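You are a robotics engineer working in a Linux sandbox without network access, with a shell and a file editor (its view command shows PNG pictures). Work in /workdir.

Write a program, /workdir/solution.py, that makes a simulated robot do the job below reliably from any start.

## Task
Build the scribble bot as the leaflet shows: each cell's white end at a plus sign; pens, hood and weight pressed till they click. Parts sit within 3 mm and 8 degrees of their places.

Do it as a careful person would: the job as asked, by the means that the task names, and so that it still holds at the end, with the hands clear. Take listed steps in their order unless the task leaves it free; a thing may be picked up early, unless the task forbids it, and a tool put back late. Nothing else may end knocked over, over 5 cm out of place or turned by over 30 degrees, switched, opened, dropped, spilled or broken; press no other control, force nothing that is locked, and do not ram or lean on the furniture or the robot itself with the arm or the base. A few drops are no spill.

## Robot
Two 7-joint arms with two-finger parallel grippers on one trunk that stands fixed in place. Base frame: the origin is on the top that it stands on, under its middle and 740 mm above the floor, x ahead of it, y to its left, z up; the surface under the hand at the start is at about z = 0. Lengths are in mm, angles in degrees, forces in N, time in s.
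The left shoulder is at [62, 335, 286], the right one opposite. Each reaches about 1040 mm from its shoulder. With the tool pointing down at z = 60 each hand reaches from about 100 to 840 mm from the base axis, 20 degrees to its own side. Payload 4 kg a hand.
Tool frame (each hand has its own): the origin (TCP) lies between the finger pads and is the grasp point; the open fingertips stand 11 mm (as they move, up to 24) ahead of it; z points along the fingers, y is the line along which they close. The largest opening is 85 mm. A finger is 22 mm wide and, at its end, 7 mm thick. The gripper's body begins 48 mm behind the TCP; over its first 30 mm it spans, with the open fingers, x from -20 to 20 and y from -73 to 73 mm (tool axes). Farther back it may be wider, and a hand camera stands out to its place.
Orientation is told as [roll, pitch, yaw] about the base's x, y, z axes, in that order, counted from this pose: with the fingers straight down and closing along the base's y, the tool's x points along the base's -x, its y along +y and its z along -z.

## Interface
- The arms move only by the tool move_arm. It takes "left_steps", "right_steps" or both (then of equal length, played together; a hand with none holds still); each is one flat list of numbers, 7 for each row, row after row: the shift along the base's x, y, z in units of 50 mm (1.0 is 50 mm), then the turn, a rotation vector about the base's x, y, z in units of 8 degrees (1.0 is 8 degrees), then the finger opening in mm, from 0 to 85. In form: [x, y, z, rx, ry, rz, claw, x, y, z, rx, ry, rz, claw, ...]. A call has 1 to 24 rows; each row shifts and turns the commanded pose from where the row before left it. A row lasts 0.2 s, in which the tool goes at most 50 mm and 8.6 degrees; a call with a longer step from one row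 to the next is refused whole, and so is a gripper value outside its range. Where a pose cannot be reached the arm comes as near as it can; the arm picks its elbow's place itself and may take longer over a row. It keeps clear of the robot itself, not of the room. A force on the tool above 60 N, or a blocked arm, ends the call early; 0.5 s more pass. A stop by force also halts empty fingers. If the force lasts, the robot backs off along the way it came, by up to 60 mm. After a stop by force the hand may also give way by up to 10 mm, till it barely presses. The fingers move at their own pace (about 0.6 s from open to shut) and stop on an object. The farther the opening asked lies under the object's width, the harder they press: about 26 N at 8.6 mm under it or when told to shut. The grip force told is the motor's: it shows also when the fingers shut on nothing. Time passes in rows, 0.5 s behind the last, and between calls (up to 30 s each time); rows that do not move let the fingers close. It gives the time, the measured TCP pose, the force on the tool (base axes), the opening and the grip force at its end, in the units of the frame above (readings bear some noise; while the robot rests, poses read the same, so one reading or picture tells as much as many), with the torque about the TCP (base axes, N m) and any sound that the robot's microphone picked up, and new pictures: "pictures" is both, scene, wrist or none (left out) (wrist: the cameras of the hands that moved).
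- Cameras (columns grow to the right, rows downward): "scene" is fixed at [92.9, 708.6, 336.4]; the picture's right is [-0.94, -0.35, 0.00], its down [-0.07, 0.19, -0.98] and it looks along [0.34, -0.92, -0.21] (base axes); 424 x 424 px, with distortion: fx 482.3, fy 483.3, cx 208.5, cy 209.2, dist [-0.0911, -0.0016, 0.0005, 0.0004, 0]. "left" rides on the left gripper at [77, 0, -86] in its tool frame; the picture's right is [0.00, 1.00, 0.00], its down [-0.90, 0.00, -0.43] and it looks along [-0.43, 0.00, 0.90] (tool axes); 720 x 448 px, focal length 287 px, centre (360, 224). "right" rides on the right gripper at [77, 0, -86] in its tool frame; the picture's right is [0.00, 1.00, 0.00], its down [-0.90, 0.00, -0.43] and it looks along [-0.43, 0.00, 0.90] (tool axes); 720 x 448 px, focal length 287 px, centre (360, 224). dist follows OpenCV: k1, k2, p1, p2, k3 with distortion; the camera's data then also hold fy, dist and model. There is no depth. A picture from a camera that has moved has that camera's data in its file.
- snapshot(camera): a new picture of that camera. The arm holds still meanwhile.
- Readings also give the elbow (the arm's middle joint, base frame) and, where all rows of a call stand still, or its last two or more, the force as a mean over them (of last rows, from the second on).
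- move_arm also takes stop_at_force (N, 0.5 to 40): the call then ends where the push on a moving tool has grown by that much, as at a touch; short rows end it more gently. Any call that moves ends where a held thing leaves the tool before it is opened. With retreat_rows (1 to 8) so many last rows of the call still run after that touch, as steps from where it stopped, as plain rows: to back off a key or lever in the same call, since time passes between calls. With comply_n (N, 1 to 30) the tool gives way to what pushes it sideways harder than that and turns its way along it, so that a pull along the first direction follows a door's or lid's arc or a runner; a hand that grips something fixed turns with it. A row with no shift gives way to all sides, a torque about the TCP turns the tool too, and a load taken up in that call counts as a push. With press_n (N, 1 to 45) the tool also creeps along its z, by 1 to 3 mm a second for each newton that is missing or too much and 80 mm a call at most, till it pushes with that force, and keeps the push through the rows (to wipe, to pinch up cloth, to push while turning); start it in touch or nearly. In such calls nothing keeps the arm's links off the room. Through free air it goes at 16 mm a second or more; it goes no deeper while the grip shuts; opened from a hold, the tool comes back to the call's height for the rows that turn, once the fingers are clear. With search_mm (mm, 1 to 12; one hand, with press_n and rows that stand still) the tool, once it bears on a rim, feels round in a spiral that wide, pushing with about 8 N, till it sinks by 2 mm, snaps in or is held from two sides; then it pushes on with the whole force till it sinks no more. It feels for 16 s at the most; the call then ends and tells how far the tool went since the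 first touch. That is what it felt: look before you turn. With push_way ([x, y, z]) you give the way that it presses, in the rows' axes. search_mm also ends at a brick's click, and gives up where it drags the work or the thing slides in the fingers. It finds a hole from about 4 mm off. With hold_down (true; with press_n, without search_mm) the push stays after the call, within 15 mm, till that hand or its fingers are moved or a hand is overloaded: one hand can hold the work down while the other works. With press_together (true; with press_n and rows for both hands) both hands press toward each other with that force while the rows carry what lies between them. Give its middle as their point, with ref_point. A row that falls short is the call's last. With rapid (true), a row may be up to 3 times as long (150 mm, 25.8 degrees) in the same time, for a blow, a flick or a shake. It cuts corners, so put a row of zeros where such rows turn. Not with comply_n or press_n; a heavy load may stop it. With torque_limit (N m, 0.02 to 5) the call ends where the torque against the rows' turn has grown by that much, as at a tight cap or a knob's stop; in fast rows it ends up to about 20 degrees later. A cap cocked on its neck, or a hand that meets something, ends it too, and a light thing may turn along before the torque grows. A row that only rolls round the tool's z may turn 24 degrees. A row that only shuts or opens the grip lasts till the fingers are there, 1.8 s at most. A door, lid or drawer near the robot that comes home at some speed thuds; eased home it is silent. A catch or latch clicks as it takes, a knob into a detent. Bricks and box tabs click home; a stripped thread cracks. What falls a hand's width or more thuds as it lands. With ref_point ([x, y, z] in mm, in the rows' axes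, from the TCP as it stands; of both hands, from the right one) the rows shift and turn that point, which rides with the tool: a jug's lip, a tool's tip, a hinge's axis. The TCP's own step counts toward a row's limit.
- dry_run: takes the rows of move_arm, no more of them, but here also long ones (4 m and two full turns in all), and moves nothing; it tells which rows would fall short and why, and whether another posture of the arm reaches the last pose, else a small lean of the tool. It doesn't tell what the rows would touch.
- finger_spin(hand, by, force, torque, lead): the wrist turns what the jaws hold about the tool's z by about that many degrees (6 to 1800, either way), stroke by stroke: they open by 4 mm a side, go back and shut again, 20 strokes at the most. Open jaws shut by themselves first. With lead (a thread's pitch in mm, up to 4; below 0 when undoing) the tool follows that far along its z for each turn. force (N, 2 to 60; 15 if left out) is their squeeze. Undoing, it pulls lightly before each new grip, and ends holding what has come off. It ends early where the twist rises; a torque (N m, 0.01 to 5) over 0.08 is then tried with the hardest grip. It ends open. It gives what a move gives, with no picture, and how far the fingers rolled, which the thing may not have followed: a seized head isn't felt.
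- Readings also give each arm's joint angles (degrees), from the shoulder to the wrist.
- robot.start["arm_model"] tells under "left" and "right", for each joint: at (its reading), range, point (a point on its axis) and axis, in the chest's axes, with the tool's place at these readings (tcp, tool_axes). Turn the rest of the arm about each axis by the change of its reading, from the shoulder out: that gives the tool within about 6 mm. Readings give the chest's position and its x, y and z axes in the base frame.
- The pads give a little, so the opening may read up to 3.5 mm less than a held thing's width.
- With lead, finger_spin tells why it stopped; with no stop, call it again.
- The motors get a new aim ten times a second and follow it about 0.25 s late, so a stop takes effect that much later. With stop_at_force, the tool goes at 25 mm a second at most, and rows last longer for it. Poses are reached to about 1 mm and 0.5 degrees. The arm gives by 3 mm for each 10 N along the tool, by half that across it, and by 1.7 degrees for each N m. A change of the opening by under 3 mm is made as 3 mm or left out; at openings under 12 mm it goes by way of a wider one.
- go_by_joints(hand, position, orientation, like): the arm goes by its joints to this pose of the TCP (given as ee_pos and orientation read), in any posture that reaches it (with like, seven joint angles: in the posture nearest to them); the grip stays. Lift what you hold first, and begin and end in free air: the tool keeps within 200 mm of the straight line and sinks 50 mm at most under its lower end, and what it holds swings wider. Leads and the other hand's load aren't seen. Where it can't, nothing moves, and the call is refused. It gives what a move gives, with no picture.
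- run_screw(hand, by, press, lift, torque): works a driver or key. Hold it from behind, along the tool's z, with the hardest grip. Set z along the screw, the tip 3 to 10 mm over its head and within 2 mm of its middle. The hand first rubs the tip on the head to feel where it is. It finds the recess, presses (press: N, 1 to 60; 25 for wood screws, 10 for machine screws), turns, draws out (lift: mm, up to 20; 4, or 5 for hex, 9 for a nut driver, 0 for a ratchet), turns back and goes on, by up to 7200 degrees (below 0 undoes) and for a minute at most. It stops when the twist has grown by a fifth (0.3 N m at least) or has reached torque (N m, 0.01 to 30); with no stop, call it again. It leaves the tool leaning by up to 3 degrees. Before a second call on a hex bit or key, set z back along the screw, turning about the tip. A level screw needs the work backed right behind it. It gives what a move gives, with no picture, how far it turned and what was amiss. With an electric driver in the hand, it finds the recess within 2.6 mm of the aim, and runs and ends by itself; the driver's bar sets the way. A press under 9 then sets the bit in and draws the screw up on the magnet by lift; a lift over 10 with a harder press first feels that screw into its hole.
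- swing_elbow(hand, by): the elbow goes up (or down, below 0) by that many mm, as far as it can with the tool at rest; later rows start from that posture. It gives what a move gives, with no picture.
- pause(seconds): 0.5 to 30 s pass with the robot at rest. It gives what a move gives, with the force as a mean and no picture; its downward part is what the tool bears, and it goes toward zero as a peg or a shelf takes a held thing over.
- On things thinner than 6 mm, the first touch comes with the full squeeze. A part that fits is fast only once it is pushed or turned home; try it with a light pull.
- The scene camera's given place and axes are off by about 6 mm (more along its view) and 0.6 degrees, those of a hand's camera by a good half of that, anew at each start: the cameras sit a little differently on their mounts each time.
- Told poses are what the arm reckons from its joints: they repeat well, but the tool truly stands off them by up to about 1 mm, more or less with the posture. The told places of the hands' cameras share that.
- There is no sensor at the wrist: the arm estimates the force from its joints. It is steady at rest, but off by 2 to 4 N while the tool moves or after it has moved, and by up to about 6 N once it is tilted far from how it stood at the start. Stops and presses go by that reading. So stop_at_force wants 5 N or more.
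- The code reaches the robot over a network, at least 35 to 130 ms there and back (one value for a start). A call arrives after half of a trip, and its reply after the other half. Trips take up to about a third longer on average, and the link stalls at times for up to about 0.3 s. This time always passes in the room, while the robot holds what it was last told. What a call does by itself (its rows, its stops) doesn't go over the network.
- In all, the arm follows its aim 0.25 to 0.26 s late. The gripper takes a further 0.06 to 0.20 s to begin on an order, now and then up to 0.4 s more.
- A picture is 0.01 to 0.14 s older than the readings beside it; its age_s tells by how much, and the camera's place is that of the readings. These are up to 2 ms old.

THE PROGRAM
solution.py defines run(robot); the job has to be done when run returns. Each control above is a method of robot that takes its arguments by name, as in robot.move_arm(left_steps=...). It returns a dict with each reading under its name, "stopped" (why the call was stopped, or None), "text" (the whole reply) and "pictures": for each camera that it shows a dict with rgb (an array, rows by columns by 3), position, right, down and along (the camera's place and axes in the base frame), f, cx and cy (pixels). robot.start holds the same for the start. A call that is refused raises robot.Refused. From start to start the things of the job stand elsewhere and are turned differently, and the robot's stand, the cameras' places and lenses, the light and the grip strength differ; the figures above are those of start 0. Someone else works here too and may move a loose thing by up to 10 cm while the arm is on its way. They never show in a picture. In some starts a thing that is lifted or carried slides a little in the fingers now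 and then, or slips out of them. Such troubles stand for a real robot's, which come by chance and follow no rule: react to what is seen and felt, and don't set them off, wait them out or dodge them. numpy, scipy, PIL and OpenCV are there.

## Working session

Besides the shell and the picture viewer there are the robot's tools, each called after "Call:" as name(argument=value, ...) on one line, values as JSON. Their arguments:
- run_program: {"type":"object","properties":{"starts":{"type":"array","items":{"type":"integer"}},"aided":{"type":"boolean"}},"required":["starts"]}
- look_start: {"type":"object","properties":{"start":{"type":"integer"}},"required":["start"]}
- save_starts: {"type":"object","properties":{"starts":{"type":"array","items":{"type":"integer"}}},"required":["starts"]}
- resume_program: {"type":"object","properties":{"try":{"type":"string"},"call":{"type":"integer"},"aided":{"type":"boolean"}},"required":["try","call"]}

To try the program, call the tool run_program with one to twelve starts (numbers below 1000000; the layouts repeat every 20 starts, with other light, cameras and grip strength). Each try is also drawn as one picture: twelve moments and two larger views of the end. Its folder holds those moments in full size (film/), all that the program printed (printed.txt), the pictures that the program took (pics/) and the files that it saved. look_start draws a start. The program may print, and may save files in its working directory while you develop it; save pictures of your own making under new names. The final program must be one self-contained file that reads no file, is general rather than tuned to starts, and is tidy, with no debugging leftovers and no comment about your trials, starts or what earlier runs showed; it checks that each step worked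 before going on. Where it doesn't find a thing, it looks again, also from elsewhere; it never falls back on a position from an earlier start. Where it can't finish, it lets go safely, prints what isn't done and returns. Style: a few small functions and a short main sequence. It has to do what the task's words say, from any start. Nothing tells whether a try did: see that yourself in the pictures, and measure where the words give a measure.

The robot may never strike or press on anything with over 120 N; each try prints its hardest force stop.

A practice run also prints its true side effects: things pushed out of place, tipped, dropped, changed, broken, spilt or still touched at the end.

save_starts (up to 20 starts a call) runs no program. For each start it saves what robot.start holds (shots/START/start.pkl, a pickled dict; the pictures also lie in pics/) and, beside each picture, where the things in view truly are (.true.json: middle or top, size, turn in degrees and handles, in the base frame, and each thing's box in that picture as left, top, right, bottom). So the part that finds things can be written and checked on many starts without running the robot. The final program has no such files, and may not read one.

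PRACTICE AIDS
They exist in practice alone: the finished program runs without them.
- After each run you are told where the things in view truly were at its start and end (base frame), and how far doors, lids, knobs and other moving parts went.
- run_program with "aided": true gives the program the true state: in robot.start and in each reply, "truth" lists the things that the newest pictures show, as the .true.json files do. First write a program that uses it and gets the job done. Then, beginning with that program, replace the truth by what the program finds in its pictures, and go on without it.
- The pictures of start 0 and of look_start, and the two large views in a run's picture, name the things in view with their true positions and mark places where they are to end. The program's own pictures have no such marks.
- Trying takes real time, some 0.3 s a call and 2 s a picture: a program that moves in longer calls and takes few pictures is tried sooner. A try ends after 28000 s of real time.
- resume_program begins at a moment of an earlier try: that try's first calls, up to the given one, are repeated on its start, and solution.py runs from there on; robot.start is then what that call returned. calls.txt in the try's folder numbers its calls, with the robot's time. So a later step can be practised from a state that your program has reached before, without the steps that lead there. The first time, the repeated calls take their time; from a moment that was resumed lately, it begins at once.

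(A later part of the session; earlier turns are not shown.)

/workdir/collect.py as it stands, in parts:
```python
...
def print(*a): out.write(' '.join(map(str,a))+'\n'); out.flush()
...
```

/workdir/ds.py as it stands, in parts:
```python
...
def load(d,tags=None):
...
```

```bash
cd /workdir && cat src/d_fit.py src/e_hand.py
```

```text
# ---------------------------------------------------------------- fitting shapes to pictures

def grid(reach, step):
    """Level shifts that fill a disc."""
    line = np.arange(-(reach // step), reach // step + 1) * step
    return np.array([(x, y, 0.) for x, y in product(line, line) if np.hypot(x, y) <= reach])


def match(shape, pose, views, shifts=np.zeros((1, 3))):
    """How well the pictures show a shape's edges and colours at a pose, for each of some shifts of it."""
    def shifted(view, points):
        pixels = view.project(points)
        return pixels + np.tensordot(shifts, view.project(points + np.eye(3)[:, None]) - pixels, 1)

    edges, colours = [np.zeros((len(shifts), 20))], [np.zeros((len(shifts), 1))]
    for view in views:
        points, _, normals = view.trace(shape, pose)
        doubled = np.c_[normals[:, 0] ** 2 - normals[:, 1] ** 2, 2 * normals.prod(1)]
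        edges.append(np.einsum('snk,nk->sn', sample(view.grain, shifted(view, pose(points))), doubled))
        for drum in shape.drums:
            if drum.colour:
                core = pose([(drum.x, drum.y, z) for z in np.linspace(drum.low, drum.high, 7)[1::2]])
                colours.append(view.likeness(drum.colour, shifted(view, core[view.shows(core)])))
    return np.hstack(edges).mean(1) + 0.4 * np.hstack(colours).mean(1)


def search(shape, poses, views, shifts):
    """Each pose at its best shift, the best matching first."""
    scores = [match(shape, pose, views, shifts) for pose in poses]
    order = np.argsort([-score.max() for score in scores])
    return [poses[i].moved(shifts[scores[i].argmax()]) for i in order]


def solve(edges, pose, prior, spread, hand=None):
    """The pose that best meets some edges and lies within a spread (shift, turn) of a prior one.

    With a hand, its camera's calibration is adjusted too.
    """
    def misfit(x):
        if hand:
            hand.lens = x[6:]
        trial = prior.moved(x[:3], x[3:6])
        errors = [((view.project(trial(points)) - found) * normals).sum(1) for view, points, found, normals, _ in edges]
        return np.concatenate([np.arctan(error) * weight for error, weight in zip(errors, weights)] + [x / spread])

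    weights = [edge[4] * 12 / np.sqrt(len(edge[4]) + 20) for edge in edges]
    start = np.r_[pose.p - prior.p, turn_between(prior.R, pose.R)]
    if hand:
        start, spread = np.r_[start, hand.lens], np.r_[spread, 5, 5, 6, 0.5, 0.5, 0.5, 0.6]
    step = least_squares(lambda x: misfit(start + x), 0 * start, max_nfev=8, ftol=1e-3, x_scale=10).x
    misfit(start + step)
    return prior.moved((start + step)[:3], (start + step)[3:6])


def fit(shape, prior, views, spread, reaches=(3, 2, 1.5), hand=None):
    """Settles a shape on the edges near a pose."""
    pose = prior
    for reach in reaches:
        pose = solve([view.edges(shape, pose, reach) for view in views], pose, prior, spread, hand)
    return pose


def ground_map(colour, views, points, leaflet=None):
    """How much the pictures agree that each point of a grid has a colour. The leaflet's prints don't count."""
    flat, total, count = points.reshape(-1, 3), 0, 0.3
    for view in views:
        shown = view.shows(flat)
        if leaflet:
            eye, local = leaflet.inverse()(view.camera().p), leaflet.inverse()(flat)
            normal = np.cross(*np.diff(LEAFLET.corners[:3], axis=0))
            hit = eye + (local - eye) * (eye @ normal / ((eye - local) @ normal))[:, None]
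            shown &= ~((abs(hit[:, 1]) < 215) & (hit[:, 2] > -5) & (hit[:, 2] < eye[2]))
        total, count = total + view.likeness(colour, view.project(flat)) * shown, count + shown
    return (total / count).reshape(points.shape[:-1])


def peaks(strength, points, count, apart=25):
    """The points at the highest peaks of a map."""
    for _ in range(count):
        if strength.max() > 0.06:
            place = points[np.unravel_index(strength.argmax(), strength.shape)]
            strength = strength * (np.linalg.norm((points - place)[..., :2], axis=-1) > apart)
            yield place


def attitudes(part):
    """The ways a part may rest, without those that look alike."""
    marks = np.array([[drum.x, drum.y, drum.high] for drum in part.shape.drums])
    turns = (turn(UP * yaw) @ turn([tilt, 0, 0]) for tilt in part.tilts for yaw in range(0, 360, 45 if tilt % 90 else 15))
    return list({tuple(np.round(marks @ R.T, 1).ravel() + 0): R for R in turns}.values())


def at_rest(part, pose):
    """A fitted pose, levelled and set on the ground where it nearly is so."""
    ups = [turn([tilt, 0, 0])[2] for tilt in part.tilts if tilt % 90 == 0]
    if part.round:
        ups = [turn(UP * (heading(pose.R[2]) - 90)) @ up for up in ups]
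    up = pose.R @ max(ups, key=lambda up: up @ pose.R[2])
    R = swing(up, UP) @ pose.R if angle(up, UP) < 6 else pose.R
    height = min((ground + lowest(part.shape, R) for ground in GROUNDS), key=lambda z: abs(z - pose.p[2]))
    return Pose(pose.p, R).at_height(height if abs(height - pose.p[2]) < 4 else pose.p[2])


def recognise(part, place, grounds, views):
    """The best match and pose for a part whose coloured patch was seen at a place."""
    shape, patch = part.shape, part.shape.drums[0]
    views = sorted(views, key=lambda v: np.linalg.norm(v.camera().p - place) + 1e3 * ~v.shows(place[None])[0])[:3]
    middle = np.array([patch.x, patch.y, (patch.low + patch.high) / 2])
    poses = [Pose(place - R @ middle, R).at_height(z + lowest(shape, R)) for R in attitudes(part) for z in grounds]
    poses += [part.pose] if part.pose and np.linalg.norm((part.pose.p - place)[:2]) < 30 else []
    fits = [fit(shape, pose, views, (3, 3, 3, 10, 10, 10)) for pose in search(shape, poses, views, grid(14, 2))[:6]]
    scores = [match(shape, pose, views)[0] + 0.005 * pose.axis[2] for pose in fits]
    return max(scores), at_rest(part, fits[np.argmax(scores)])


# ---------------------------------------------------------------- the hands

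UPPER_ARM, FOREARM, WRIST_TO_TCP = 420.8, 314.4, 309.5
TRAVEL_HEIGHT = 260


def between(start, end, step=45, laps=0):
    """The poses of a straight move, one for each row. It may take a lap more or less round the vertical."""
    shift, yaw = end.p - start.p, twist(start.R[:, 1], end.R[:, 1], UP)
    lean, yaw = turn_between(start.R, turn(-UP * yaw) @ end.R), yaw + 360 * laps
    count = int(max(np.linalg.norm(shift) / step, (abs(yaw) + np.linalg.norm(lean)) / 8)) + 1
    return [start.moved(share * shift, share * lean).moved(0, UP * share * yaw) for share in np.linspace(0, 1, count + 1)]


def footprint(tool):
    """Where the wrist and the camera stand over the table."""
    return tool([[0, 0, -WRIST_TO_TCP], [77, 0, -86]])[:, :2]


class Hand:
    """One arm: its readings, its commanded pose and its camera's calibration."""

    def __init__(self, robot, side, sounds):
        self.robot, self.side, self.sounds, start = robot, side, sounds, robot.start
        self.sign = 1 if side == 'left' else -1
        self.shoulder = np.add(start['chest position'], start['arm_model'][side]['point'][1])
        self.parking = np.array([430, 400 * self.sign, 380])
        self.barred = []  # poses that proved out of reach
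        self.read(start)
        self.aim, self.opening = self.pose, min(self.width, 85)
        self.mount = self.pose.inverse() @ camera_pose(start['pictures'][side])
        self.lens = np.zeros(7)  # corrections to the camera's place, turn and focal length
        self.board_tone = np.array([-0.18, 0.14, 4.3])  # the board's blue as this camera sees it

    def read(self, reply):
        angles = Rotation.from_euler('xyz', reply[self.side + '_orientation'], degrees=True)
        self.pose = Pose(np.array(reply[self.side + '_ee_pos']), angles.as_matrix() @ turn([0, 180, 0]))
        self.width = reply[self.side + '_grip_width']

    def call(self, control, **arguments):
        """Uses a control of the robot, and notes its readings and the sounds of catches."""
        reply = getattr(self.robot, control)(**arguments)
        self.sounds += re.findall('snap|click|pop', ' '.join(re.findall('heard:.*', reply['text'])))
        if control not in ('snapshot', 'dry_run'):
            self.read(reply)
        return reply

    def posture(self, pose):
        """The joint angles that reach a pose with the elbow up, or None if they are near a limit."""
        reach = pose([0, 0, -WRIST_TO_TCP]) - self.shoulder
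        length = np.linalg.norm(reach)
        if not 260 < length < 715 or reach[0] < -0.2 * abs(reach[1]) or np.hypot(*reach[:2]) < 120:
            return None
        across = unit(np.cross(UP, reach))
        lift = np.arccos((UPPER_ARM ** 2 + length ** 2 - FOREARM ** 2) / (2 * UPPER_ARM * length))
        upper = turn(-across * np.degrees(lift)) @ unit(reach)
        fore = unit(reach - UPPER_ARM * upper)
        bend = unit(np.cross(fore, pose.axis))
        joints = [-self.sign * heading(reach), twist(UP, upper, across), 0, angle(upper, fore),
                  self.sign * twist(across, bend, fore), angle(fore, pose.axis),
                  self.sign * twist(-bend, pose.R[:, 1], pose.axis)]
        return joints if abs(joints[4]) < 100 and 20 < joints[5] < 113 and abs(joints[6]) < 166 else None

    def reaches(self, pose):
        """Tells whether the arm gets to a pose and up from it, clear of the other arm in its parking place."""
        mirrored = pose([0, 0, -WRIST_TO_TCP])[:2] * [1, -1]
        return bool(np.hypot(*(mirrored - self.shoulder[:2])) > 135 and np.hypot(*(mirrored - self.parking[:2])) > 200
                    and all(abs(footprint(pose) - footprint(other)).max() > 30 for other in self.barred)
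                    and self.posture(pose) and self.posture(pose.at_height(max(pose.p[2], TRAVEL_HEIGHT))))

    def follows(self, way):
        """Tells whether the joints can go along some poses without meeting a limit."""
        postures = [self.posture(pose) for pose in way]
        return all(postures) and abs(np.diff(postures, axis=0)).max() < 45

    def steps(self, way):
        rows = [np.r_[(b.p - a.p) / 50, turn_between(a.R, b.R) / 8, self.opening] for a, b in zip(way, way[1:])]
        return {self.side + '_steps': np.round(rows, 5).ravel().tolist()}

    def move(self, pose=None, opening=None, step=45, laps=0, rows=1, **options):
        """Goes straight to a pose, or stands still for some rows. Tells whether it was unhindered."""
        self.opening = self.opening if opening is None else min(opening, 85)
        way = between(self.aim, pose, step, laps) if pose else [self.aim] * (rows + 1)
        for first in range(0, len(way) - 1, 24):
            reply = self.call('move_arm', **self.steps(way[first:first + 25]), **options)
            short = 'out of reach' in reply['text']
            self.barred += way[-1:] if short and way[-1].p[2] < TRAVEL_HEIGHT else []
            done = not (short or reply['stopped'])
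            if not done:
                break
        self.aim = pose or self.aim
        error = turn_between(self.aim.R, self.pose.R)
        trust = 1 if not done or np.linalg.norm(self.pose.p - self.aim.p) > 1.5 else 0.3
        self.aim = self.aim.moved(trust * (self.pose.p - self.aim.p), trust * error)
        return done

    def feel(self, pose, force=6):
        """Creeps to a pose and stops at a touch. Tells whether it got there."""
        return self.move(pose, step=5, stop_at_force=force)

    def press(self, force, **options):
        self.move(rows=4, press_n=force, push_way=[0, 0, -1], **options)

    def rise(self, height=TRAVEL_HEIGHT):
        if self.pose.p[2] < height - 20:
            self.move(self.aim.at_height(height))

    def travel(self, pose):
        """Goes up and over to above a pose. Tells whether it can go straight down to it from there."""
        above = pose.at_height(max(pose.p[2], TRAVEL_HEIGHT))
        if not self.posture(above):
            return False
        self.rise()
        angles = Rotation.from_matrix(above.R @ turn([0, 180, 0])).as_euler('xyz', degrees=True)
        try:
            stopped = self.call('go_by_joints', hand=self.side, position=above.p.tolist(), orientation=angles.tolist(),
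                                like=[float(joint) for joint in self.posture(above)])['stopped']
            self.aim = self.pose if stopped else above
            if stopped or 'fall short' not in self.call('dry_run', **self.steps(between(above, pose)))['text']:
                return not stopped
        except self.robot.Refused:
            pass
        self.barred.append(pose)
        return False

    def park(self):
        self.rise(self.parking[2])
        if not self.travel(pointing_down(self.parking, 150 * self.sign)):
            raise Trouble(f'the {self.side} hand did not get out of the way')

    def look(self):
        self.call('pause', seconds=0.5)
        return View(self, self.call('snapshot', camera=self.side)['pictures'][self.side])


def camera_pose(picture):
    axes = np.array([picture['right'], picture['down'], picture['along']]).T
    return Pose(np.array(picture['position']), Rotation.from_matrix(axes).as_matrix())


def stations(hand, point, direction, height):
    """Tool poses at a height from which the camera sees a point, each with how ill it suits the direction."""
    for yaw, lean, ahead, aside in product(range(0, 360, 20), (0, 20, -20), (5, 15, 25), (0, 25, -25)):
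        tool = pointing_down([0, 0, height], yaw, lean)
        eye, ray = tool(hand.mount.p), tool.R @ [-np.tan(np.radians(ahead)), np.tan(np.radians(aside)), 1]
        shift = point - eye - ray * (point - eye)[2] / ray[2]
        yield angle(ray, direction) + 0.2 * (abs(lean) + abs(aside) + abs(ahead - 15)), tool.moved(shift)
```

```bash
cd /workdir && cat src/f_bench.py src/g_plan.py
```

```text
# ---------------------------------------------------------------- the bench

class Relief:
    """The heights of the things on the table, widened by each of four margins."""

    ORIGIN, MARGINS = np.array([150, 750]), (1, 3, 5, 8)

    def __init__(self, blocks):
        self.plain = np.zeros((1500, 1000), np.float32)
        for block in sorted(blocks, key=lambda block: block[:, 2].max()):
            corners = cv2.convexHull(np.round(block[:, :2] + self.ORIGIN).astype(np.int32))
            cv2.fillConvexPoly(self.plain, corners, block[:, 2].max())
        kernels = (cv2.getStructuringElement(cv2.MORPH_ELLIPSE, (2 * margin + 1,) * 2) for margin in self.MARGINS)
        self.widened = np.dstack([cv2.dilate(self.plain, kernel) for kernel in kernels])

    def heights(self, points):
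        return sample(self.plain, np.round(points[..., :2] + self.ORIGIN))

    def gaps(self, points):
        """For each margin, how far the points stay over the things."""
        return (points[:, 2:] - sample(self.widened, points[:, :2] + self.ORIGIN)).min(0)

    def cleared(self, tool, body, most):
        """A tool pose, raised clear of the things by so much at most, with a cost for how tight it is."""
        lifts = np.maximum(0, 1.2 - self.gaps(tool(body)))
        costs = np.where(lifts <= most, [45, 15, 5, 0] + 4 * lifts, np.inf)
        return costs.min(), tool.moved(UP * lifts[costs.argmin()])

    def room(self, points):
        """How far the bare board reaches round each point."""
        distances = cv2.distanceTransform(np.uint8(abs(self.plain - GROUNDS[1]) < 0.5), cv2.DIST_L2, 5)
        return sample(distances, points[..., :2] + self.ORIGIN)


class Bench:
    """The hands, and where the deck, the board, the leaflet and the parts are."""

    def __init__(self, robot):
        self.sounds = []
        self.hands = [Hand(robot, side, self.sounds) for side in ('left', 'right')]
        self.busy = self.deck = self.board = self.leaflet = None
        self.parts = kit((1, -1))

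    def relief(self, without=None):
        fixed = ((self.deck, DECK_BLOCKS), (self.board, BOARD_BLOCKS), (self.leaflet, LEAFLET_BLOCKS))
        loose = [part.pose(hull(drum)) for part in self.parts if part.pose and part is not without
                 for drum in part.shape.drums]
        return Relief(ROBOT_BLOCKS + loose + [pose(block) for pose, blocks in fixed for block in blocks])

    def screens(self, without=None):
        return [(part.shape, part.pose) for part in self.parts if part.seated and part is not without]

    def clicked(self):
        """Tells whether a catch was heard to take, and not to let go again."""
        return bool(self.sounds) and self.sounds[-1] != 'pop'

    def bring(self, hand, pose):
        """Takes a hand to above a pose, with the other out of its way."""
        if self.busy not in (None, hand):
            self.busy.park()
        self.busy = hand
        return hand.travel(pose)

    def effort(self, hand, point):
        return np.linalg.norm(point - hand.shoulder) / 10 + 10 * (hand is not self.busy)

    def look_at(self, point, directions, heights=(100, 160), subject=None):
        """Pictures of a point, as nearly along each direction as a hand can get."""
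        relief, body, views = self.relief(subject), gripper(85), []
        for direction in directions:
            options = [(cost + self.effort(hand, point) + (height - heights[0]) / 4, hand, pose)
                       for hand, height in product(self.hands, heights)
                       for cost, pose in stations(hand, point, direction, height)]
            fit_ones = ((hand, pose) for _, hand, pose in sorted(options, key=lambda option: option[0])
                        if relief.gaps(pose(body))[-1] > 25 and hand.reaches(pose)
                        and (not subject or relief.gaps(np.linspace(point, pose(hand.mount.p), 30)[3:])[1] > 0))
            for hand, pose in islice(fit_ones, 4):
                if self.bring(hand, pose) and hand.move(pose, opening=85):
                    views.append(hand.look())
                    break
        return views


def around(count, start=0, slant=0.55):
    """Downward directions from so many sides."""
    return [turn(UP * (start + 360 * k / count)) @ [slant, 0, -1] for k in range(count)]


# ---------------------------------------------------------------- finding things

FOUND, CONFIRMED = 0.6, 0.45  # the least match of a part that is sought, and of one that is where it should be


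def table_grid(frame, xs, ys, z):
    return frame(np.stack(np.meshgrid(np.arange(*xs, 4), np.arange(*ys, 4), [z]), -1)[:, :, 0])


def deck_in(view):
    """The deck's pose if a picture shows it: a yellow patch amid the board's blue."""
    points = table_grid(level(0, 0), (150, 600), (-450, 450), 62)
    strength = blurred(ground_map('yellow', [view], points), 5) * blurred(ground_map('board', [view], points), 20)
    for place in peaks(3 * strength, points, 2):
        poses = [level(*place[:2], yaw=yaw) for yaw in range(-24, 25, 4)]
        pose = fit(DECK, search(DECK, poses, [view], grid(32, 2))[0], [view], (5, 5, 6, 0.1, 0.1, 3))
        if match(DECK, pose, [view])[0] > 0.55:
            return pose.at_height(0)


def find_deck(bench, start):
    """Looks for the deck in the first pictures, then from high over the table."""
    def views():
        yield from [View(hand, start['pictures'][hand.side]) for hand in bench.hands]
        for hand in bench.hands:
            hand.park()
        for y, hand in product((0, 150, 300), bench.hands):
            if bench.bring(hand, pointing_down([380, hand.sign * y, 380], 90 * hand.sign, 20)):
                yield hand.look()

    bench.deck = bench.board = next(filter(None, map(deck_in, views())), None)
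    if not bench.deck:
        raise Trouble('the deck is not to be seen')
    bench.leaflet = bench.board @ level(170, 0)
    for hand in bench.hands[::-1]:
        hand.park()
    bench.busy = None


def calibrate(bench, hand):
    """Turns a hand over the deck to learn how its camera sits and sees colours. Gives the pictures."""
    views, deck = [], bench.deck
    for wrist, height in ((45, 150), (135, 235), (225, 150), (315, 235)):
        pose = pointing_down(deck.p + UP * height, heading(deck.p - hand.shoulder) + hand.sign * wrist)
        if not (hand.reaches(pose) and bench.bring(hand, pose) and hand.move(pose, opening=85)):
            raise Trouble(f'the {hand.side} hand does not get over the deck')
        views.append(hand.look())
    guesses = [deck.spun(yaw).at_height(z) for yaw in (-2, 0, 2) for z in range(-24, 25, 3)]
    starts = [search(DECK, guesses, [view], grid(28, 1.2))[0] for view in views]
    edges = [view.edges(DECK, fit(DECK, pose, [view], (5, 5, 5, 0.2, 0.2, 3)), 1.5) for view, pose in zip(views, starts)]
    spread = (12, 12, 0.1, 0.4, 0.4, 3)
    deck = fit(DECK, solve(edges, deck, deck, spread, hand), views, spread, (2, 1.5), hand)
    if min(match(DECK, deck, [view])[0] for view in views) < 0.45:
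        raise Trouble(f'the {hand.side} camera could not be calibrated')
    bench.deck = level(*deck.p[:2], yaw=heading(deck.R[:, 0]))
    points = bench.deck(grid(145, 5) + UP * GROUNDS[1])
    tones = np.vstack([sample(view.tones, view.project(points[view.shows(points)])) for view in views])
    hand.board_tone = np.median(tones[tones[:, 0] < tones[:, 1]], 0)
    return views


def plus_ends(bench, views):
    """For each bay, which way along the deck's y its red plus sign lies."""
    def redness(x, end):
        points = bench.deck(grid(2, 1) + [x, BAY_Y + 18 * end, GROUNDS[2]])
        return np.mean([sample(view.tones, view.project(points))[:, 0] for view in views])

    return [1 if redness(x, 1) > redness(x, -1) else -1 for x in BAYS]


def survey(bench, attempt=0):
    """Pictures of the whole work area; each attempt takes them from another side."""
    places = [(x * side, y) for y, side in zip((-310, -105, 105, 310), (1, -1, 1, -1)) for x in (90, -110)]
    direction = around(1, 130 * attempt, 0.4 * bool(attempt))
    return [view for x, y in places for view in bench.look_at(bench.board([x, y, 12]), direction, (270,))]


def find_furniture(bench, views):
    bench.board = fit(BOARD, bench.deck, views, (2, 2, 0.01, 0.01, 0.01, 1), (6, 3, 2))
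    shifts = np.array(list(product(range(-15, 16, 3), range(-120, 121, 3), [0])), float) @ bench.board.R.T
    poses = [bench.board @ level(178, 0, yaw=yaw) for yaw in range(-5, 6)]
    bench.leaflet = fit(LEAFLET, search(LEAFLET, poses, views, shifts)[0], views, (3, 3, 0.01, 0.01, 0.01, 1))


def spot(bench, part, views):
    """Where the pictures show a part: (match, pose) pairs, without the place of its twin."""
    patch, relief = part.shape.drums[0], bench.relief(part)
    layers = np.array([table_grid(bench.board, (-300, 240), (-460, 460), z) for z in (10, 30, 52, 75, 95, 118)])
    colour = ground_map(patch.colour, views, layers, bench.leaflet) * (layers[..., 2] > relief.heights(layers) - 4)
    strength = np.array([blurred(layer, patch.radius / 7) - blurred(layer, patch.radius / 2 + 2) for layer in colour])
    others = [other.pose.p for other in bench.parts if other.pose and other is not part]
    for place in peaks(strength, layers, 4):
        near = relief.heights(place + grid(30, 5))
        grounds = [ground for ground in GROUNDS if (abs(near - ground) < 1).any()]
        if grounds:
            score, pose = recognise(part, place, grounds, views)
            if score > FOUND and all(np.linalg.norm(pose.p - other) > 10 for other in others):
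                yield score, pose


def update(bench, part, views):
    """Sets a part's pose from some pictures. Tells whether they show it."""
    found = list(spot(bench, part, views))
    if found:
        expected = part.pose
        part.pose = max(found, key=lambda f: f[0] + 0.15 * bool(expected and np.linalg.norm(f[1].p - expected.p) < 15))[1]
    return bool(found)


def locate(bench, part, attempt):
    """Measures a part from close by. If it isn't where it was, the table is searched for it."""
    for search_round in range(4):
        if part.pose:
            before = part.pose
            views = bench.look_at(before.p, around(3, 40 * (attempt + search_round)), subject=part)
            if not update(bench, part, views):
                part.pose = None
            elif np.linalg.norm(part.pose.p - before.p) < 30:
                return
        if not part.pose:
            update(bench, part, survey(bench, attempt + search_round + 1))
    raise Trouble(f'the {part.name} is not to be found')


# ---------------------------------------------------------------- planning grips

Goal = namedtuple('Goal', 'cost pose is_seat')
WIDE, NARROW = 9, 4.5  # how much wider than a part the open fingers stand


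class Grip:
    """A part in a hand, or as it will be held."""

    def __init__(self, hand, part, hold, held, play):
        self.hand, self.part, self.hold, self.play = hand, part, hold, play
        self.held = held  # the part's pose in the tool frame

    def tool(self, pose):
        """The tool pose that brings the part to a pose. A lying roller is rolled so that the tool is over it."""
        if self.part.round and abs(pose.axis[2]) < 0.5:
            pose = pose.spun(twist(pose.R @ self.held.R[2], -UP, pose.axis))
        return pose @ self.held.inverse()

    def firm(self):
        return abs(self.hand.width - self.hold.width) < 3.5

    def pose(self):
        return self.hand.pose @ self.held


def tool_at(point, hold, R, relief):
    """The cost, tool pose and play of a hold. In a tight place the fingers open less, or sit off its point."""
    best = np.inf, None, None
    for play, aside in product((WIDE, NARROW), (0, -3, 3, -5, 5, -7, 7)):
        extra = aside ** 2 / 2 + 6 * (WIDE - play)
        if extra < best[0]:
            tool = Pose(point + R @ [aside, 0, hold.depth - fingertips(hold.width)], R)
            cost, tool = relief.cleared(tool, gripper(hold.width + play), max(0, hold.depth - 1.5))
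            best = min(best, (cost + extra, tool, play), key=itemgetter(0))
    return best


def grips(bench, part, pose, relief, leans=range(-45, 46, 15)):
    """The ways to take a part at a pose, each with its cost."""
    for hold in part.holds:
        along = pose.R @ unit(np.array(hold.line or UP))
        for yaw, lean in product(heading(along) * (abs(along[2]) < 0.9) + np.arange(0, 360, 15), leans):
            R = pointing_down(UP, yaw, lean).R
            line = along * (along @ R[:, 1]) if hold.line else R[:, 1] - along * (along @ R[:, 1])
            if angle(line, R[:, 1]) < 8:
                cost, tool, play = tool_at(pose(hold.point), hold, swing(R[:, 1], line) @ R, relief)
                cost += 0.4 * abs(lean) + 30 * part.holds.index(hold)
                yield from ((cost + bench.effort(hand, tool.p) / 2, Grip(hand, part, hold, tool.inverse() @ pose, play))
                            for hand in bench.hands if tool and hand.reaches(tool))


def seat_goals(bench, part):
    seat = bench.deck @ part.seat
    return [Goal(0, seat.spun(spin), True) for spin in (range(0, 360, 15) if part.round and seat.axis[2] > 0.5 else [0])]


def board_goals(bench, part, relief):
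    """Poses on free spots of the board. They cost what it takes to go on from there to the seat."""
    points = table_grid(bench.board, (-90, 90), (-280, 280), GROUNDS[1])
    room = relief.room(points)
    for place, tilt, yaw in product(peaks(room * (room > 30), points, 8, 55), part.rests, range(0, 360, 30)):
        R = turn(UP * yaw) @ turn([tilt, 0, 0])
        pose = Pose(place + UP * lowest(part.shape, R), R)
        if yaw == 0 or tilt or not part.round:
            onward = min((cost + 3 * angle(grip.tool(part.seat).axis, -UP)
                          for cost, grip in grips(bench, part, pose, relief, (-45, 0, 45))), default=np.inf)
        yield Goal(onward - relief.room(place) / 4, pose, False)


def best_plan(ways, goals, relief, attempt):
    """The cheapest grip and goal that go together, or None. Later attempts vary the choice."""
    chance, options = np.random.default_rng(attempt), []
    for (cost, grip), goal in product(ways, goals):
        tool = grip.tool(goal.pose)
        tilt = angle(tool.axis, -UP)
        if tilt < (grip.part.lean if goal.is_seat else 50) and abs(tool.R[2, 1]) < 0.2:
            cost += goal.cost + (2 if goal.is_seat else 0.5) * tilt + 4 * attempt * chance.random()
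            options.append((cost, grip, goal, tool))
    least, best = np.inf, None
    for cost, grip, goal, tool in sorted(options, key=itemgetter(0)):
        if cost < least:
            play, lift = (2, 1.5) if goal.is_seat else (WIDE, 12)
            extra, raised = relief.cleared(tool, gripper(grip.hold.width + play), lift)
            if cost + extra < least and grip.hand.reaches(tool):
                least, best = cost + extra, (grip, goal._replace(pose=raised @ grip.held))
    return best


def plan(bench, part, attempt, grip=None, to_seat=True):
    """A grip, unless the part is held already, and a goal: its seat if that can be, else a spot on the board."""
    relief = bench.relief(part)
    ways = [(0, grip)] if grip else list(grips(bench, part, part.pose, relief))
    direct = [way for way in ways if to_seat and way[1].hold is part.holds[0]]
    return (best_plan(direct, seat_goals(bench, part), relief, attempt)
            or best_plan(ways, board_goals(bench, part, relief), relief, attempt) or (grip, None))


def shoves(bench, part):
    """Ways to push a part with the shut fingers to where it can be gripped: (hand, first and last tool pose)."""
    relief, points, tip = bench.relief(part), part.pose(skin(part.shape)), gripper(0)
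    along = heading(part.pose.axis if part.round else part.pose.R[:, 0])
    for distance, yaw in product((20, 45, 80, 130, 200), (0, 180, 90, 270, 45, 135, 225, 315)):
        way = level(0, 0, yaw=along + yaw).R[:, 0]
        shifts = np.arange(10, distance + 1, 5)[:, None, None] * way
        free = ((points + shifts)[..., 2] > relief.heights(points + shifts) - 2).all()
        if free and any(grips(bench, part, part.pose.moved(way * distance), relief)):
            behind = part.pose.p + way * (((points - part.pose.p) @ way).min() - 14)
            for aside, lean, spin, hand in product((0, 7, -7), (0, 20, -20), range(0, 360, 90), bench.hands):
                R = pointing_down(UP, along + yaw + spin, lean).R
                place = np.r_[behind[:2], points[:, 2].min() + 3] + aside * np.cross(UP, way)
                tool = Pose(place - R[:, 2] * fingertips(0), R)
                swept = np.vstack([tip + R.T @ way * s for s in range(0, distance + 6, 5)])
                first = relief.cleared(tool, swept, np.ptp(points[:, 2]) - 6)
                if first[0] < np.inf and hand.reaches(first[1]) and hand.reaches(first[1].moved(way * distance)):
                    yield hand, first[1], first[1].moved(way * (distance + 5))
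```

```bash
cd /workdir && cat src/h_steps.py src/z_debug.py; cat ed.py lg.sh ov.py ds.py
```

```text
# ---------------------------------------------------------------- the steps

def pick(bench, grip):
    """Takes a part, after a last look at it. Tells whether the fingers have it."""
    hand, part = grip.hand, grip.part
    tool = part.pose @ grip.held.inverse()
    hand.move(opening=grip.hold.width + grip.play)
    if not (bench.bring(hand, tool) and hand.move(tool.moved(UP * 50))):
        return False
    views = [hand.look()]
    pose = fit(part.shape, search(part.shape, [part.pose], views, grid(5, 1))[0], views, (2, 2, 0.01, 0.01, 0.01, 3))
    tool = pose @ grip.held.inverse()
    if not (match(part.shape, pose, views)[0] > CONFIRMED and hand.move(tool.moved(UP * 35)) and hand.feel(tool, 8)):
        return False
    hand.move(opening=0)
    grip.held = hand.pose.inverse() @ pose
    return grip.firm()


def shove(bench, part):
    """Pushes a part out of a corner in which it cannot be gripped."""
    for hand, first, last in islice(shoves(bench, part), 1):
        if bench.bring(hand, first) and hand.move(first.moved(UP * 50), 0) and hand.feel(first, 8) and hand.feel(last, 10):
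            part.pose = part.pose.moved(last.p - first.p)
        hand.rise()


def carry(bench, grip, tool):
    """Takes a held part to above a tool pose, slowly and low, so that a slip does little harm."""
    hand, relief = grip.hand, bench.relief(grip.part)
    body = np.vstack([gripper(grip.hold.width), grip.held(skin(grip.part.shape))])
    for laps in (0, 1, -1):
        way = between(hand.aim.at_height(0), tool.at_height(0), 20, laps)
        height = 25 - min(relief.gaps(pose(body))[-1] for pose in way)
        if height < TRAVEL_HEIGHT and hand.follows([pose.at_height(height) for pose in way]):
            return hand.move(hand.aim.at_height(height), step=25) and hand.move(tool.at_height(height), step=20, laps=laps)
    return hand.travel(tool)


def measure_held(grip, view):
    """Measures how a part sits in the fingers. The farther it seems to have slid or swung, the plainer that must show."""
    shape, point = grip.part.shape, np.array(grip.hold.point)
    shifts, swings = grid(12, 1)[:, [0, 2, 1]], np.arange(-32, 33, 4)
    doubts = 0.004 * abs(swings)[:, None] + np.linalg.norm(shifts @ view.tool.R.T * [0.016, 0.016, 0.008], axis=1)
    views = [copy(view)]
    views[0].tool = level(0, 0)
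    held = grip.held.moved([0, -grip.held(point)[1], 0])
    pivot = Pose(held(point), np.eye(3))
    swung = [pivot.moved(0, (0, by, 0)) @ pivot.inverse() @ held for by in swings]
    best = np.unravel_index(np.argmax([match(shape, pose, views, shifts) for pose in swung] - doubts), doubts.shape)
    slid = fit(shape, swung[best[0]].moved(shifts[best[1]]), views, (1.5, 0.3, 1, 0.5, 3, 3))
    held = fit(shape, held, views, (1.5, 0.3, 0.5, 0.5, 2, 3))
    grip.held = slid if match(shape, slid, views)[0] - doubts[best] > match(shape, held, views)[0] + 0.05 else held


def measure_deck(bench, views):
    """Measures the deck again: it has some play on its stand."""
    for view in views:
        view.screens += bench.screens()
    bench.deck = fit(DECK, bench.deck, views, (1.5, 1.5, 0.01, 0.01, 0.01, 1), (4, 2, 1.5))
    for part in bench.parts:
        if part.seated:
            part.pose = bench.deck @ part.seat


def line_up(bench, grip, goal, clearance):
    """Brings a held part over its goal and measures both. Gives the tool pose that puts it there, or None."""
    hand, relative = grip.hand, bench.deck.inverse() @ goal.pose
    for height in (clearance + 35, clearance + 12):
        if not (hand.move(grip.tool(bench.deck @ relative).moved(UP * height), step=25) and grip.firm()):
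            return None
        view = hand.look()
        measure_held(grip, view)
        if goal.is_seat:
            view.screens.append((grip.part.shape, grip.pose()))
            measure_deck(bench, [view])
    return grip.tool(bench.deck @ relative)


def insert(bench, grip, goal):
    """Lowers a held part into its seat, feeling for it if it meets the rim. Tells whether it went in."""
    hand, entry = grip.hand, grip.part.entry
    bench.sounds.clear()
    tool = line_up(bench, grip, goal, entry)
    if not (tool and hand.move(tool.moved(UP * (entry + 4))) and grip.firm()):
        return False
    hand.feel(tool.moved(-4 * UP))
    hand.press(8)
    if 4 < hand.pose.p[2] - tool.p[2] < entry + 3 and grip.firm():
        hand.press(10, search_mm=4)
    return hand.pose.p[2] - tool.p[2] < 4 and grip.firm()


def set_down(bench, grip, goal):
    """Lowers a held part onto the board. Tells whether it got there."""
    tool = line_up(bench, grip, goal, 0)
    if tool:
        grip.hand.feel(tool.moved(-UP))
    return bool(tool)


def let_go(grip, play):
    grip.hand.move(opening=grip.hold.width + play)
    grip.hand.rise()


def deliver(bench, grip, goal):
    """Puts a held part into its seat, or else down on the board. Tells whether it went into its seat."""
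    hand, part = grip.hand, grip.part
    for attempt in range(1, 6):
        if goal and carry(bench, grip, grip.tool(goal.pose)) and (insert if goal.is_seat else set_down)(bench, grip, goal):
            part.pose = grip.pose()
            let_go(grip, NARROW if goal.is_seat else WIDE)
            return goal.is_seat
        if not grip.firm():
            break
        _, goal = plan(bench, part, attempt, grip, to_seat=attempt < 3)
    else:
        hand.feel(hand.aim.at_height(0))
    part.pose = grip.pose().at_height(30)
    let_go(grip, WIDE)
    return False


def shown_in_seat(bench, part, views):
    seat = bench.deck @ part.seat
    for view in views:
        view.screens = bench.screens(part)
    pose = fit(part.shape, seat, views, (2, 2, 2, 4, 4, 6), (4, 2, 1.5))
    error = angle(pose.axis, seat.axis) if part.round else np.linalg.norm(turn_between(pose.R, seat.R))
    return match(part.shape, pose, views)[0] > CONFIRMED and np.linalg.norm(pose.p - seat.p) < 3 and error < 7


def in_seat(bench, part):
    """Tells whether a part is to be seen in its seat, from one pair of sides or another."""
    return any(shown_in_seat(bench, part, bench.look_at(bench.deck(part.seat.p), around(2, start), (190,)))
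               for start in (30, 120))


def click_home(bench, hand, part):
    """Presses on a part in its seat with the fingertips. Tells whether it clicked."""
    drum = part.shape.drums[0]
    place = (bench.deck @ part.seat)([drum.x, drum.y, drum.high + fingertips(part.straddle)])
    tools = list(filter(hand.reaches, (pointing_down(place, yaw) for yaw in range(0, 360, 30))))
    for tool in sorted(tools, key=lambda tool: angle(tool.R[:, 0], hand.pose.R[:, 0]))[:3]:
        if not bench.clicked() and bench.bring(hand, tool) and hand.move(tool.moved(UP * 40), part.straddle):
            hand.feel(tool.moved(-3 * UP))
            for force in (22, 28, 35):
                if not bench.clicked():
                    hand.press(force)
            hand.rise()
    return bench.clicked()


def install(bench, part):
    """Fetches a part and seats it; one that lies badly is first turned on the board."""
    for attempt in range(12):
        locate(bench, part, attempt)
        grip, goal = plan(bench, part, attempt)
        if not grip:
            shove(bench, part)
        elif not pick(bench, grip):
            let_go(grip, grip.play)
        elif deliver(bench, grip, goal) and (in_seat(bench, part) or bench.clicked()):
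            part.seated = True
            part.clicked = part.straddle is not None and click_home(bench, grip.hand, part)
            return
    raise Trouble(f'the {part.name} could not be seated')


def inspect(bench):
    """Looks the finished bot over, and puts back a cell that has come out."""
    views = bench.look_at(bench.deck.p + UP * 80, around(3), (200,))
    measure_deck(bench, views)
    for part in bench.parts:
        if part.shape is not MOTOR:
            part.seated = shown_in_seat(bench, part, views) or in_seat(bench, part)
            if not part.seated and part.shape is CELL:
                install(bench, part)


def prepare(bench, start):
    """Finds the deck, calibrates the cameras on it and takes stock of the table."""
    find_deck(bench, start)
    views = [view for hand in bench.hands for view in calibrate(bench, hand)]
    bench.board = bench.deck
    bench.parts = kit(plus_ends(bench, views))
    views = survey(bench)
    find_furniture(bench, views)
    for part in bench.parts:
        update(bench, part, views)


def run(robot):
    bench = Bench(robot)
    try:
        prepare(bench, robot.start)
        for part in bench.parts:
            install(bench, part)
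        inspect(bench)
    except (Trouble, robot.Refused) as trouble:
        print(f'Stopped: {trouble}.')
    for hand in bench.hands:
        hand.rise(380)
    undone = [part.name for part in bench.parts if not part.done()]
    print('Not done: ' + ', '.join(undone) if undone else 'The scribble bot is built.')


# ================= DEBUG (not in final)
import pickle, time, traceback, re
np.set_printoptions(precision=1, suppress=True, linewidth=200)
_D = dict(out=None, log=[], tag='start', depth=0, bench=None, robot=None, truth={}, t=0, ev=[])
def _f(x):
    if isinstance(x, Pose): return f'<{x.p} ax{np.round(x.axis*100).astype(int)} hx{heading(x.R[:,0]):.0f}>'
    if isinstance(x, Part): return x.name
    if isinstance(x, Hand): return x.side
    if isinstance(x, Grip): return f'G({x.hand.side} {x.part.name} w{x.hold.width} held{_f(x.held)})'
    if isinstance(x, Goal): return f'Goal({"seat" if x.is_seat else "board"} {x.cost:.0f} {_f(x.pose)})'
    if isinstance(x, View): return f'v{getattr(x,"no","?")}'
    if isinstance(x, (Bench, Relief, Shape, dict)): return ''
    if isinstance(x, (list, tuple)): return '[' + ' '.join(map(_f, x[:8])) + ']'
    if isinstance(x, (float, np.floating)): return f'{x:.2f}'
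    return str(x)
def _log(*a):
    _D['out'].write(f"{_D['t']:6.1f} " + ' ' * _D['depth'] + ' '.join(map(_f, a)) + '\n'); _D['out'].flush()
def _tr(part, near=None):
    key = {'green pen': 'green felt', 'blue pen': 'blue felt', 'red pen': 'red felt', 'motor': 'shaker'}.get(part.name, part.name)
    T = [t for t in _D['truth'] if key in t['name']]
    if not T or near is None: return ''
    t = min(T, key=lambda t: np.linalg.norm(t['centre'] - near.p))
    c = near.p + (near.axis * 4.4 if key == 'shaker' else 0)
    return f"TRUTH{t['centre']} yaw{t.get('yaw')} tilt{t.get('tilt')} err{c - t['centre']}"
def _wrap(name, after=None, quiet=False):
    f = globals()[name]
    def g(*a, **k):
        old = _D['tag']; _D['tag'] = name; t0 = time.process_time()
        if not quiet: _log(name, *a)
        _D['depth'] += 1
        try: r = f(*a, **k)
        finally: _D['depth'] -= 1; _D['tag'] = old
        _log(name, '->', r, after(r, *a) if after else '', f'({time.process_time()-t0:.1f}s)')
        if r is False and name != 'update': _D['ev'].append(f"{name}:{[_f(x.part if isinstance(x,Grip) else x) for x in a if isinstance(x,(Part,Grip))][0]}@{_D['t']:.0f}")
        return r
    globals()[name] = g
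for _n in ('find_deck', 'plus_ends', 'survey', 'locate', 'pick', 'insert', 'set_down', 'deliver', 'install', 'line_up', 'carry', 'click_home', 'inspect', 'in_seat', 'shove'): _wrap(_n)
_wrap('calibrate', lambda r, b, h: f'{_f(b.deck)} lens {np.round(h.lens,2).tolist()} tone {np.round(h.board_tone.astype(float),2).tolist()}')
_wrap('find_furniture', lambda r, b, v: f'{_f(b.board)} {_f(b.leaflet)}', True)
_wrap('update', lambda r, b, p, v: f'{p.name} {_f(p.pose)} {_tr(p, p.pose)}')
_wrap('recognise', None, True)
_fit = fit
def fit(shape, prior, views, *a, **k):
    r = _fit(shape, prior, views, *a, **k)
    if _D['tag'] == 'pick': _log('lastlook', r, 'd', r.p - prior.p, match(shape, r, views)[0])
    return r
_wrap('plan', None, True)
_mh = measure_held
def measure_held(g, v):
    prior = g.held; _mh(g, v); _D['log'][v.rec].update(part=g.part.name, prior=tuple(prior), held=tuple(g.held), hold=tuple(g.hold))
_wrap('measure_held', lambda r, g, v: f'{_f(g.held)} m{match(g.part.shape, g.pose(), [v])[0]:.2f} {_tr(g.part, g.pose())}', True)
_wrap('measure_deck', lambda r, b, v: f'{_f(b.deck)} yaw{heading(b.deck.R[:,0]):.1f} m{match(DECK, b.deck, v)[0]:.2f}', True)
def _seat(r, b, p, v):
    seat = b.deck @ p.seat; pose = fit(p.shape, seat, v, (2, 2, 2, 4, 4, 6), (4, 2, 1.5))
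    return f'{p.name} d{pose.p - seat.p} rot{turn_between(seat.R, pose.R)} m{match(p.shape, pose, v)[0]:.2f} {_tr(p, pose)}'
_wrap('shown_in_seat', _seat, True)
_look = Hand.look
def _look2(s):
    v = _look(s); v.no = len(_D['log']); file = f"v{v.no:03d}.png"; pic = _D['pic']
    cv2.imwrite(file, pic['rgb'][..., ::-1])
    v.rec = len(_D['log']); _D['log'].append(dict(pic={k: x for k, x in pic.items() if k != 'rgb'}, side=s.side, pose=tuple(s.pose), width=s.width, mount=tuple(s.mount), truth=_D['truth'], tag=_D['tag'], file=file, hand=s, t=_D['t']))
    _log('look', v, s.side, s.pose); return v
Hand.look = _look2
class _Robot:
    def __init__(s, r): s.r = r; s.start = r.start; s.Refused = r.Refused; s.n = 0
    def __getattr__(s, name):
        def call(**k):
            s.n += 1
            try: d = getattr(s.r, name)(**k)
            except s.r.Refused as e: _log('REFUSED', name, str(e)[:200]); _D['ev'].append('refused'); raise
            _D['t'] = d.get('t', _D['t'])
            if name == 'snapshot': _D['pic'] = d['pictures'][k['camera']]; _D['truth'] = d.get('truth') or []
            side = k.get('hand') or ('left' if 'left_steps' in k else 'right')
            extra = ' | '.join(l for l in d['text'].split('\n') if l and not l.startswith(('left_', 'right_', 'chest', 't:', 'pictures', 'stops so far', 'left joints', 'right joints')))
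            extra = re.sub(r'stopped in row \d+ \(\w+ hand\): the force on the tool changed by as much[^|]*', 'TOUCH', extra)
            if name in ('move_arm', 'go_by_joints'):
                opt = {a: b for a, b in k.items() if a in ('press_n', 'search_mm', 'stop_at_force')}
                _log(f'#{s.n}', name[0], side[0], np.array(d[side + '_ee_pos']), 'F', np.array(d[side + '_wrist_force']), 'w', d[side + '_grip_width'], str(opt or ''), extra[:260])
                if (m := re.search('heard: (?!snap)\\w+|limit|blocked|left the|reach|above 60', extra)): _D['ev'].append(f"{_D['t']:.0f}:{m[0]}")
            elif name == 'dry_run' and 'fall short' in d['text']: _log(f'#{s.n} dry', extra[:200])
            return d
        return call
_run = run
def run(robot):
    _D.update(out=open('out.txt', 'w'), log=[], depth=0, t=0, ev=[], truth=[], drops={}); _D.pop('rng', 0); t0 = time.process_time()
    try: _run(_Robot(robot))
    except Exception: print(traceback.format_exc()[-900:])
    for l in _D['log']: h = l.pop('hand'); l['lens'] = h.lens; l['tone'] = h.board_tone
    pickle.dump(_D['log'], open('log.pkl', 'wb'))
    print(f"t={_D['t']:.0f} cpu={time.process_time()-t0:.0f} views={len(_D['log'])}", ' '.join(e for e in _D['ev'] if not e.startswith(('deliver','carry')))[:400])
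DROPS = 1
_move = Hand.move
def _move2(s, pose=None, opening=None, step=45, laps=0, **k):
    if DROPS and _D['tag'] == 'carry' and step == 20:
        part = _D['part']; n = _D.setdefault('drops', {}); rng = _D.setdefault('rng', np.random.default_rng(int(s.robot.start['left_ee_pos'][0] * 10 + s.robot.start['pictures']['left']['rgb'].sum() % 1000)))
        if n.get(id(part), 0) < DROPS:
            n[id(part)] = n.get(id(part), 0) + 1
            way = between(s.aim, pose, step, laps); way = way[:min(20, int(rng.uniform(0, len(way)))) + 4][:24]
            rows = np.reshape(s.steps(way)[s.side + '_steps'], (-1, 7)); rows[-3:, 6] = min(85, _D['w'] + 8)
            s.call('move_arm', **{s.side + '_steps': rows.ravel().tolist()}); s.aim = s.pose
            _log('DROP', part, s.pose); _D['ev'].append('D' + part.name[0]); _move(s, opening=0); return False
    return _move(s, pose, opening, step, laps, **k)
Hand.move = _move2
_carry = carry
def carry(b, g, t): _D['part'] = g.part; _D['w'] = g.hold.width; return _carry(b, g, t)
def sub(f,a,b):
    f='/workdir/src/'+[x for x in __import__('os').listdir('/workdir/src') if x.startswith(f)][0]
    s=open(f).read(); assert s.count(a)==1,(f,a,s.count(a)); open(f,'w').write(s.replace(a,b))
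#!/bin/bash
# lg.sh run t0 t1 [all] : compact log
d=$(ls -d runs/*$1* | tail -1)
awk -v a=${2:-0} -v b=${3:-99999} '$1>=a && $1<=b' $d/out.txt | sed -E 's/(left|right) joints allow[^]]*\]//' | if [ -z "$4" ]; then grep -v -E "recognise|look v|update  |^ *[0-9.]+ +(locate|line_up|pick|deliver|insert|set_down|in_seat|survey|install|carry|click_home) [^-]|(locate|line_up|survey|install) ->" | grep -v -E '#[0-9]+ [gm] .* w [0-9.]+ *$'; else cat; fi | sed -E -e 's/ +/ /g' -e 's/\[ /[/g' -e 's/\([0-9.]+s\)//' -e 's/-> None//' -e "s/[{}']//g" | cut -c1-${W:-210}
# ov.py run t0 t1 part [r] : crops with overlays round the true place of a part
from ds import *
KEY={'green pen': 'green felt', 'blue pen': 'blue felt', 'red pen': 'red felt', 'motor': 'shaker'}
def getrun(name):
    d=sorted(glob.glob(f'runs/*{name}'))[-1]; L=pickle.load(open(d+'/log.pkl','rb')); V,H,T=load(d); b=fake(0,V,H,T)
    for v,l in zip(V,L): v.t=l['t']; v.l=l; v.name=l['file'][1:4]+l['side'][0]
    find_furniture(b,[v for v in V if v.tag=="survey"][:8]); return b,V
def true_at(v,name,near=None):
    ts=[t for t in v.truth if KEY.get(name,name) in t['name']]
    return min(ts,key=lambda t:0 if near is None else np.linalg.norm(np.array(t['centre'])-near)) if ts else None
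import pickle,glob,sys,os,time,types
for f in sorted(glob.glob('/workdir/src/*.py')):
    if os.path.basename(f)[0] in os.environ.get('PARTS','abcdefgh'): exec(compile(open(f).read(),f,'exec'))
np.set_printoptions(precision=2,suppress=True,linewidth=170)
def tile(ims,cols,out='v/a.png'):
    h=max(i.shape[0] for i in ims); w=max(i.shape[1] for i in ims)
    ims=[np.pad(i,((0,h-i.shape[0]),(0,w-i.shape[1]),(0,0))) for i in ims]
    while len(ims)%cols: ims.append(ims[0]*0)
    cv2.imwrite(out,np.vstack([np.hstack(ims[i:i+cols]) for i in range(0,len(ims),cols)]))
RUNS=sorted(glob.glob('runs/009*')+glob.glob('runs/010*'))
def rundir(n): return n if isinstance(n,str) else sorted(glob.glob(f'runs/*_start{n}'))[-1]
def load(d,tags=None):
    d=rundir(d); L=pickle.load(open(d+'/log.pkl','rb')); H={}; V=[]
    cal=pickle.load(open(d+'/cal.pkl','rb')) if os.path.exists(d+'/cal.pkl') else {}
    for l in L:
        h=H.setdefault(l['side'],types.SimpleNamespace(side=l['side'],mount=Pose(*l['mount']),lens=cal.get(l['side'],np.zeros(7)),board_tone=l.get('tone',np.array([-.18,.14,4.3]))))
        if 'lens' in l and not cal: h.lens=l['lens']; h.board_tone=l['tone']
        if tags and l['tag'] not in tags: continue
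        h.pose=Pose(*l['pose']); h.width=l['width']
        v=View(h,dict(l['pic'],rgb=cv2.imread(d+'/'+l['file'])[...,::-1])); v.tag=l['tag']; v.truth=l.get('truth'); v.name=d[-2:]+l['file'][:3]; V.append(v)
    T={}
    for l in L:
        for t in l.get('truth') or []:
            if 'centre' in t: T.setdefault((t['name'],tuple(np.round(np.array(t['centre'])/5))),t)
    return V,H,list(T.values())
def crop(v,X,r,size=240,pts=None,label=None):
    u=v.project(np.array(X,float)); c=cv2.getRectSubPix(v.rgb,(2*r,2*r),tuple(map(float,u)))[...,::-1]
    c=(255*np.clip(c/np.percentile(c,99.5),0,1)**.8).astype('u1'); s=size/2/r; im=cv2.resize(c,(size,size),interpolation=cv2.INTER_CUBIC)
    if pts is not None:
        for p in (v.project(pts)-u)*s+size/2-.5: cv2.circle(im,(int(round(p[0])),int(round(p[1]))),0,(255,0,255),2)
    cv2.putText(im,label or v.name,(2,11),0,.4,(0,255,255),1); return im
def fake(d,V=None,H=None,T=None):
    b=Bench.__new__(Bench); b.parts=kit((1,-1)); b.busy=None
    c=np.array([t for t in T if 'deck' in t['name']][0]['centre'])*[1,1,0]+[0,7,0]; b.deck=b.board=Pose(c,np.eye(3))
    L=[t for t in T if 'leaflet' in t['name']]; b.leaflet=level(c[0]+175,L[0]['centre'][1] if L else c[1]); return b
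```

```bash
cd /workdir && tail -40 solution.py; cat > t28.py <<'E'
from ds import *
L=pickle.load(open('runs/017_start1/reach.pkl','rb'))
print(len(L))
import collections
for side,pose,j,txt in L[:6]: print(side,pose[0],j,txt[:400])
print(collections.Counter((j is None,'fall short' in (t or '')) for s,p,j,t in L))
E
python3 t28.py
```

```text
    bench.board = bench.deck
    bench.parts = kit(plus_ends(bench, views))
    views = survey(bench)
    find_furniture(bench, views)
    for part in bench.parts:
        update(bench, part, views)


def run(robot):
    bench = Bench(robot)
    try:
        prepare(bench, robot.start)
        for part in bench.parts:
            install(bench, part)
        inspect(bench)
    except (Trouble, robot.Refused) as trouble:
        print(f'Stopped: {trouble}.')
    for hand in bench.hands:
        hand.rise(380)
    undone = [part.name for part in bench.parts if not part.done()]
    print('Not done: ' + ', '.join(undone) if undone else 'The scribble bot is built.')

def run(robot):
    import pickle
    b = Bench(robot); rng = np.random.default_rng(0); out = []
    for h in b.hands[::-1]: h.park()
    for h in b.hands:
        n = 0
        while n < 170:
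            x, y = rng.uniform(110, 420), h.sign * rng.uniform(60, 450)
            pose = pointing_down([x, y, 38], rng.uniform(0, 360), rng.choice([0, 0, 15, -15, 30, -30, 45, -45]))
            above = pose.at_height(260); w = pose([0, 0, -WRIST_TO_TCP]) - h.shoulder
            if h.posture(pose) or not h.posture(above) or np.linalg.norm(w) < 235 or np.linalg.norm(w) > 500: continue
            n += 1; angles = Rotation.from_matrix(above.R @ turn([0, 180, 0])).as_euler('xyz', degrees=True)
            try: r = h.call('go_by_joints', hand=h.side, position=above.p.tolist(), orientation=angles.tolist(), like=[float(j) for j in h.posture(above)])
            except robot.Refused as e: out.append((h.side, tuple(pose), None, str(e))); continue
            h.aim = above
            out.append((h.side, tuple(pose), r[h.side + '_joint angles'], h.call('dry_run', **h.steps(between(above, pose)))['text']))
        h.park()
    pickle.dump(out, open('reach.pkl', 'wb'))
340
left [307.46 165.22  38.  ] [25.0, 2.3, -9.0, 113.5, 0.6, 64.3, 130.9] every row is in reach
left [362.11 415.97  38.  ] [-13.7, 4.1, 2.6, 111.7, -0.2, 64.2, -22.0] every row is in reach
left [202.91 224.85  38.  ] [8.8, 6.2, -6.2, 117.9, -11.8, 83.4, 158.8] every row is in reach
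left [228.94 448.91  38.  ] [-14.4, 10.2, 3.3, 113.0, 11.7, 84.7, -159.0] every row is in reach
left [249.61 370.57  38.  ] [-50.8, 14.6, -0.8, 118.3, -22.4, 87.1, 156.2] every row is in reach
left [235.41 137.42  38.  ] [44.0, -3.1, -3.1, 118.7, -0.4, 64.3, 100.5] every row is in reach
Counter({(False, False): 330, (False, True): 5, (True, False): 5})
```

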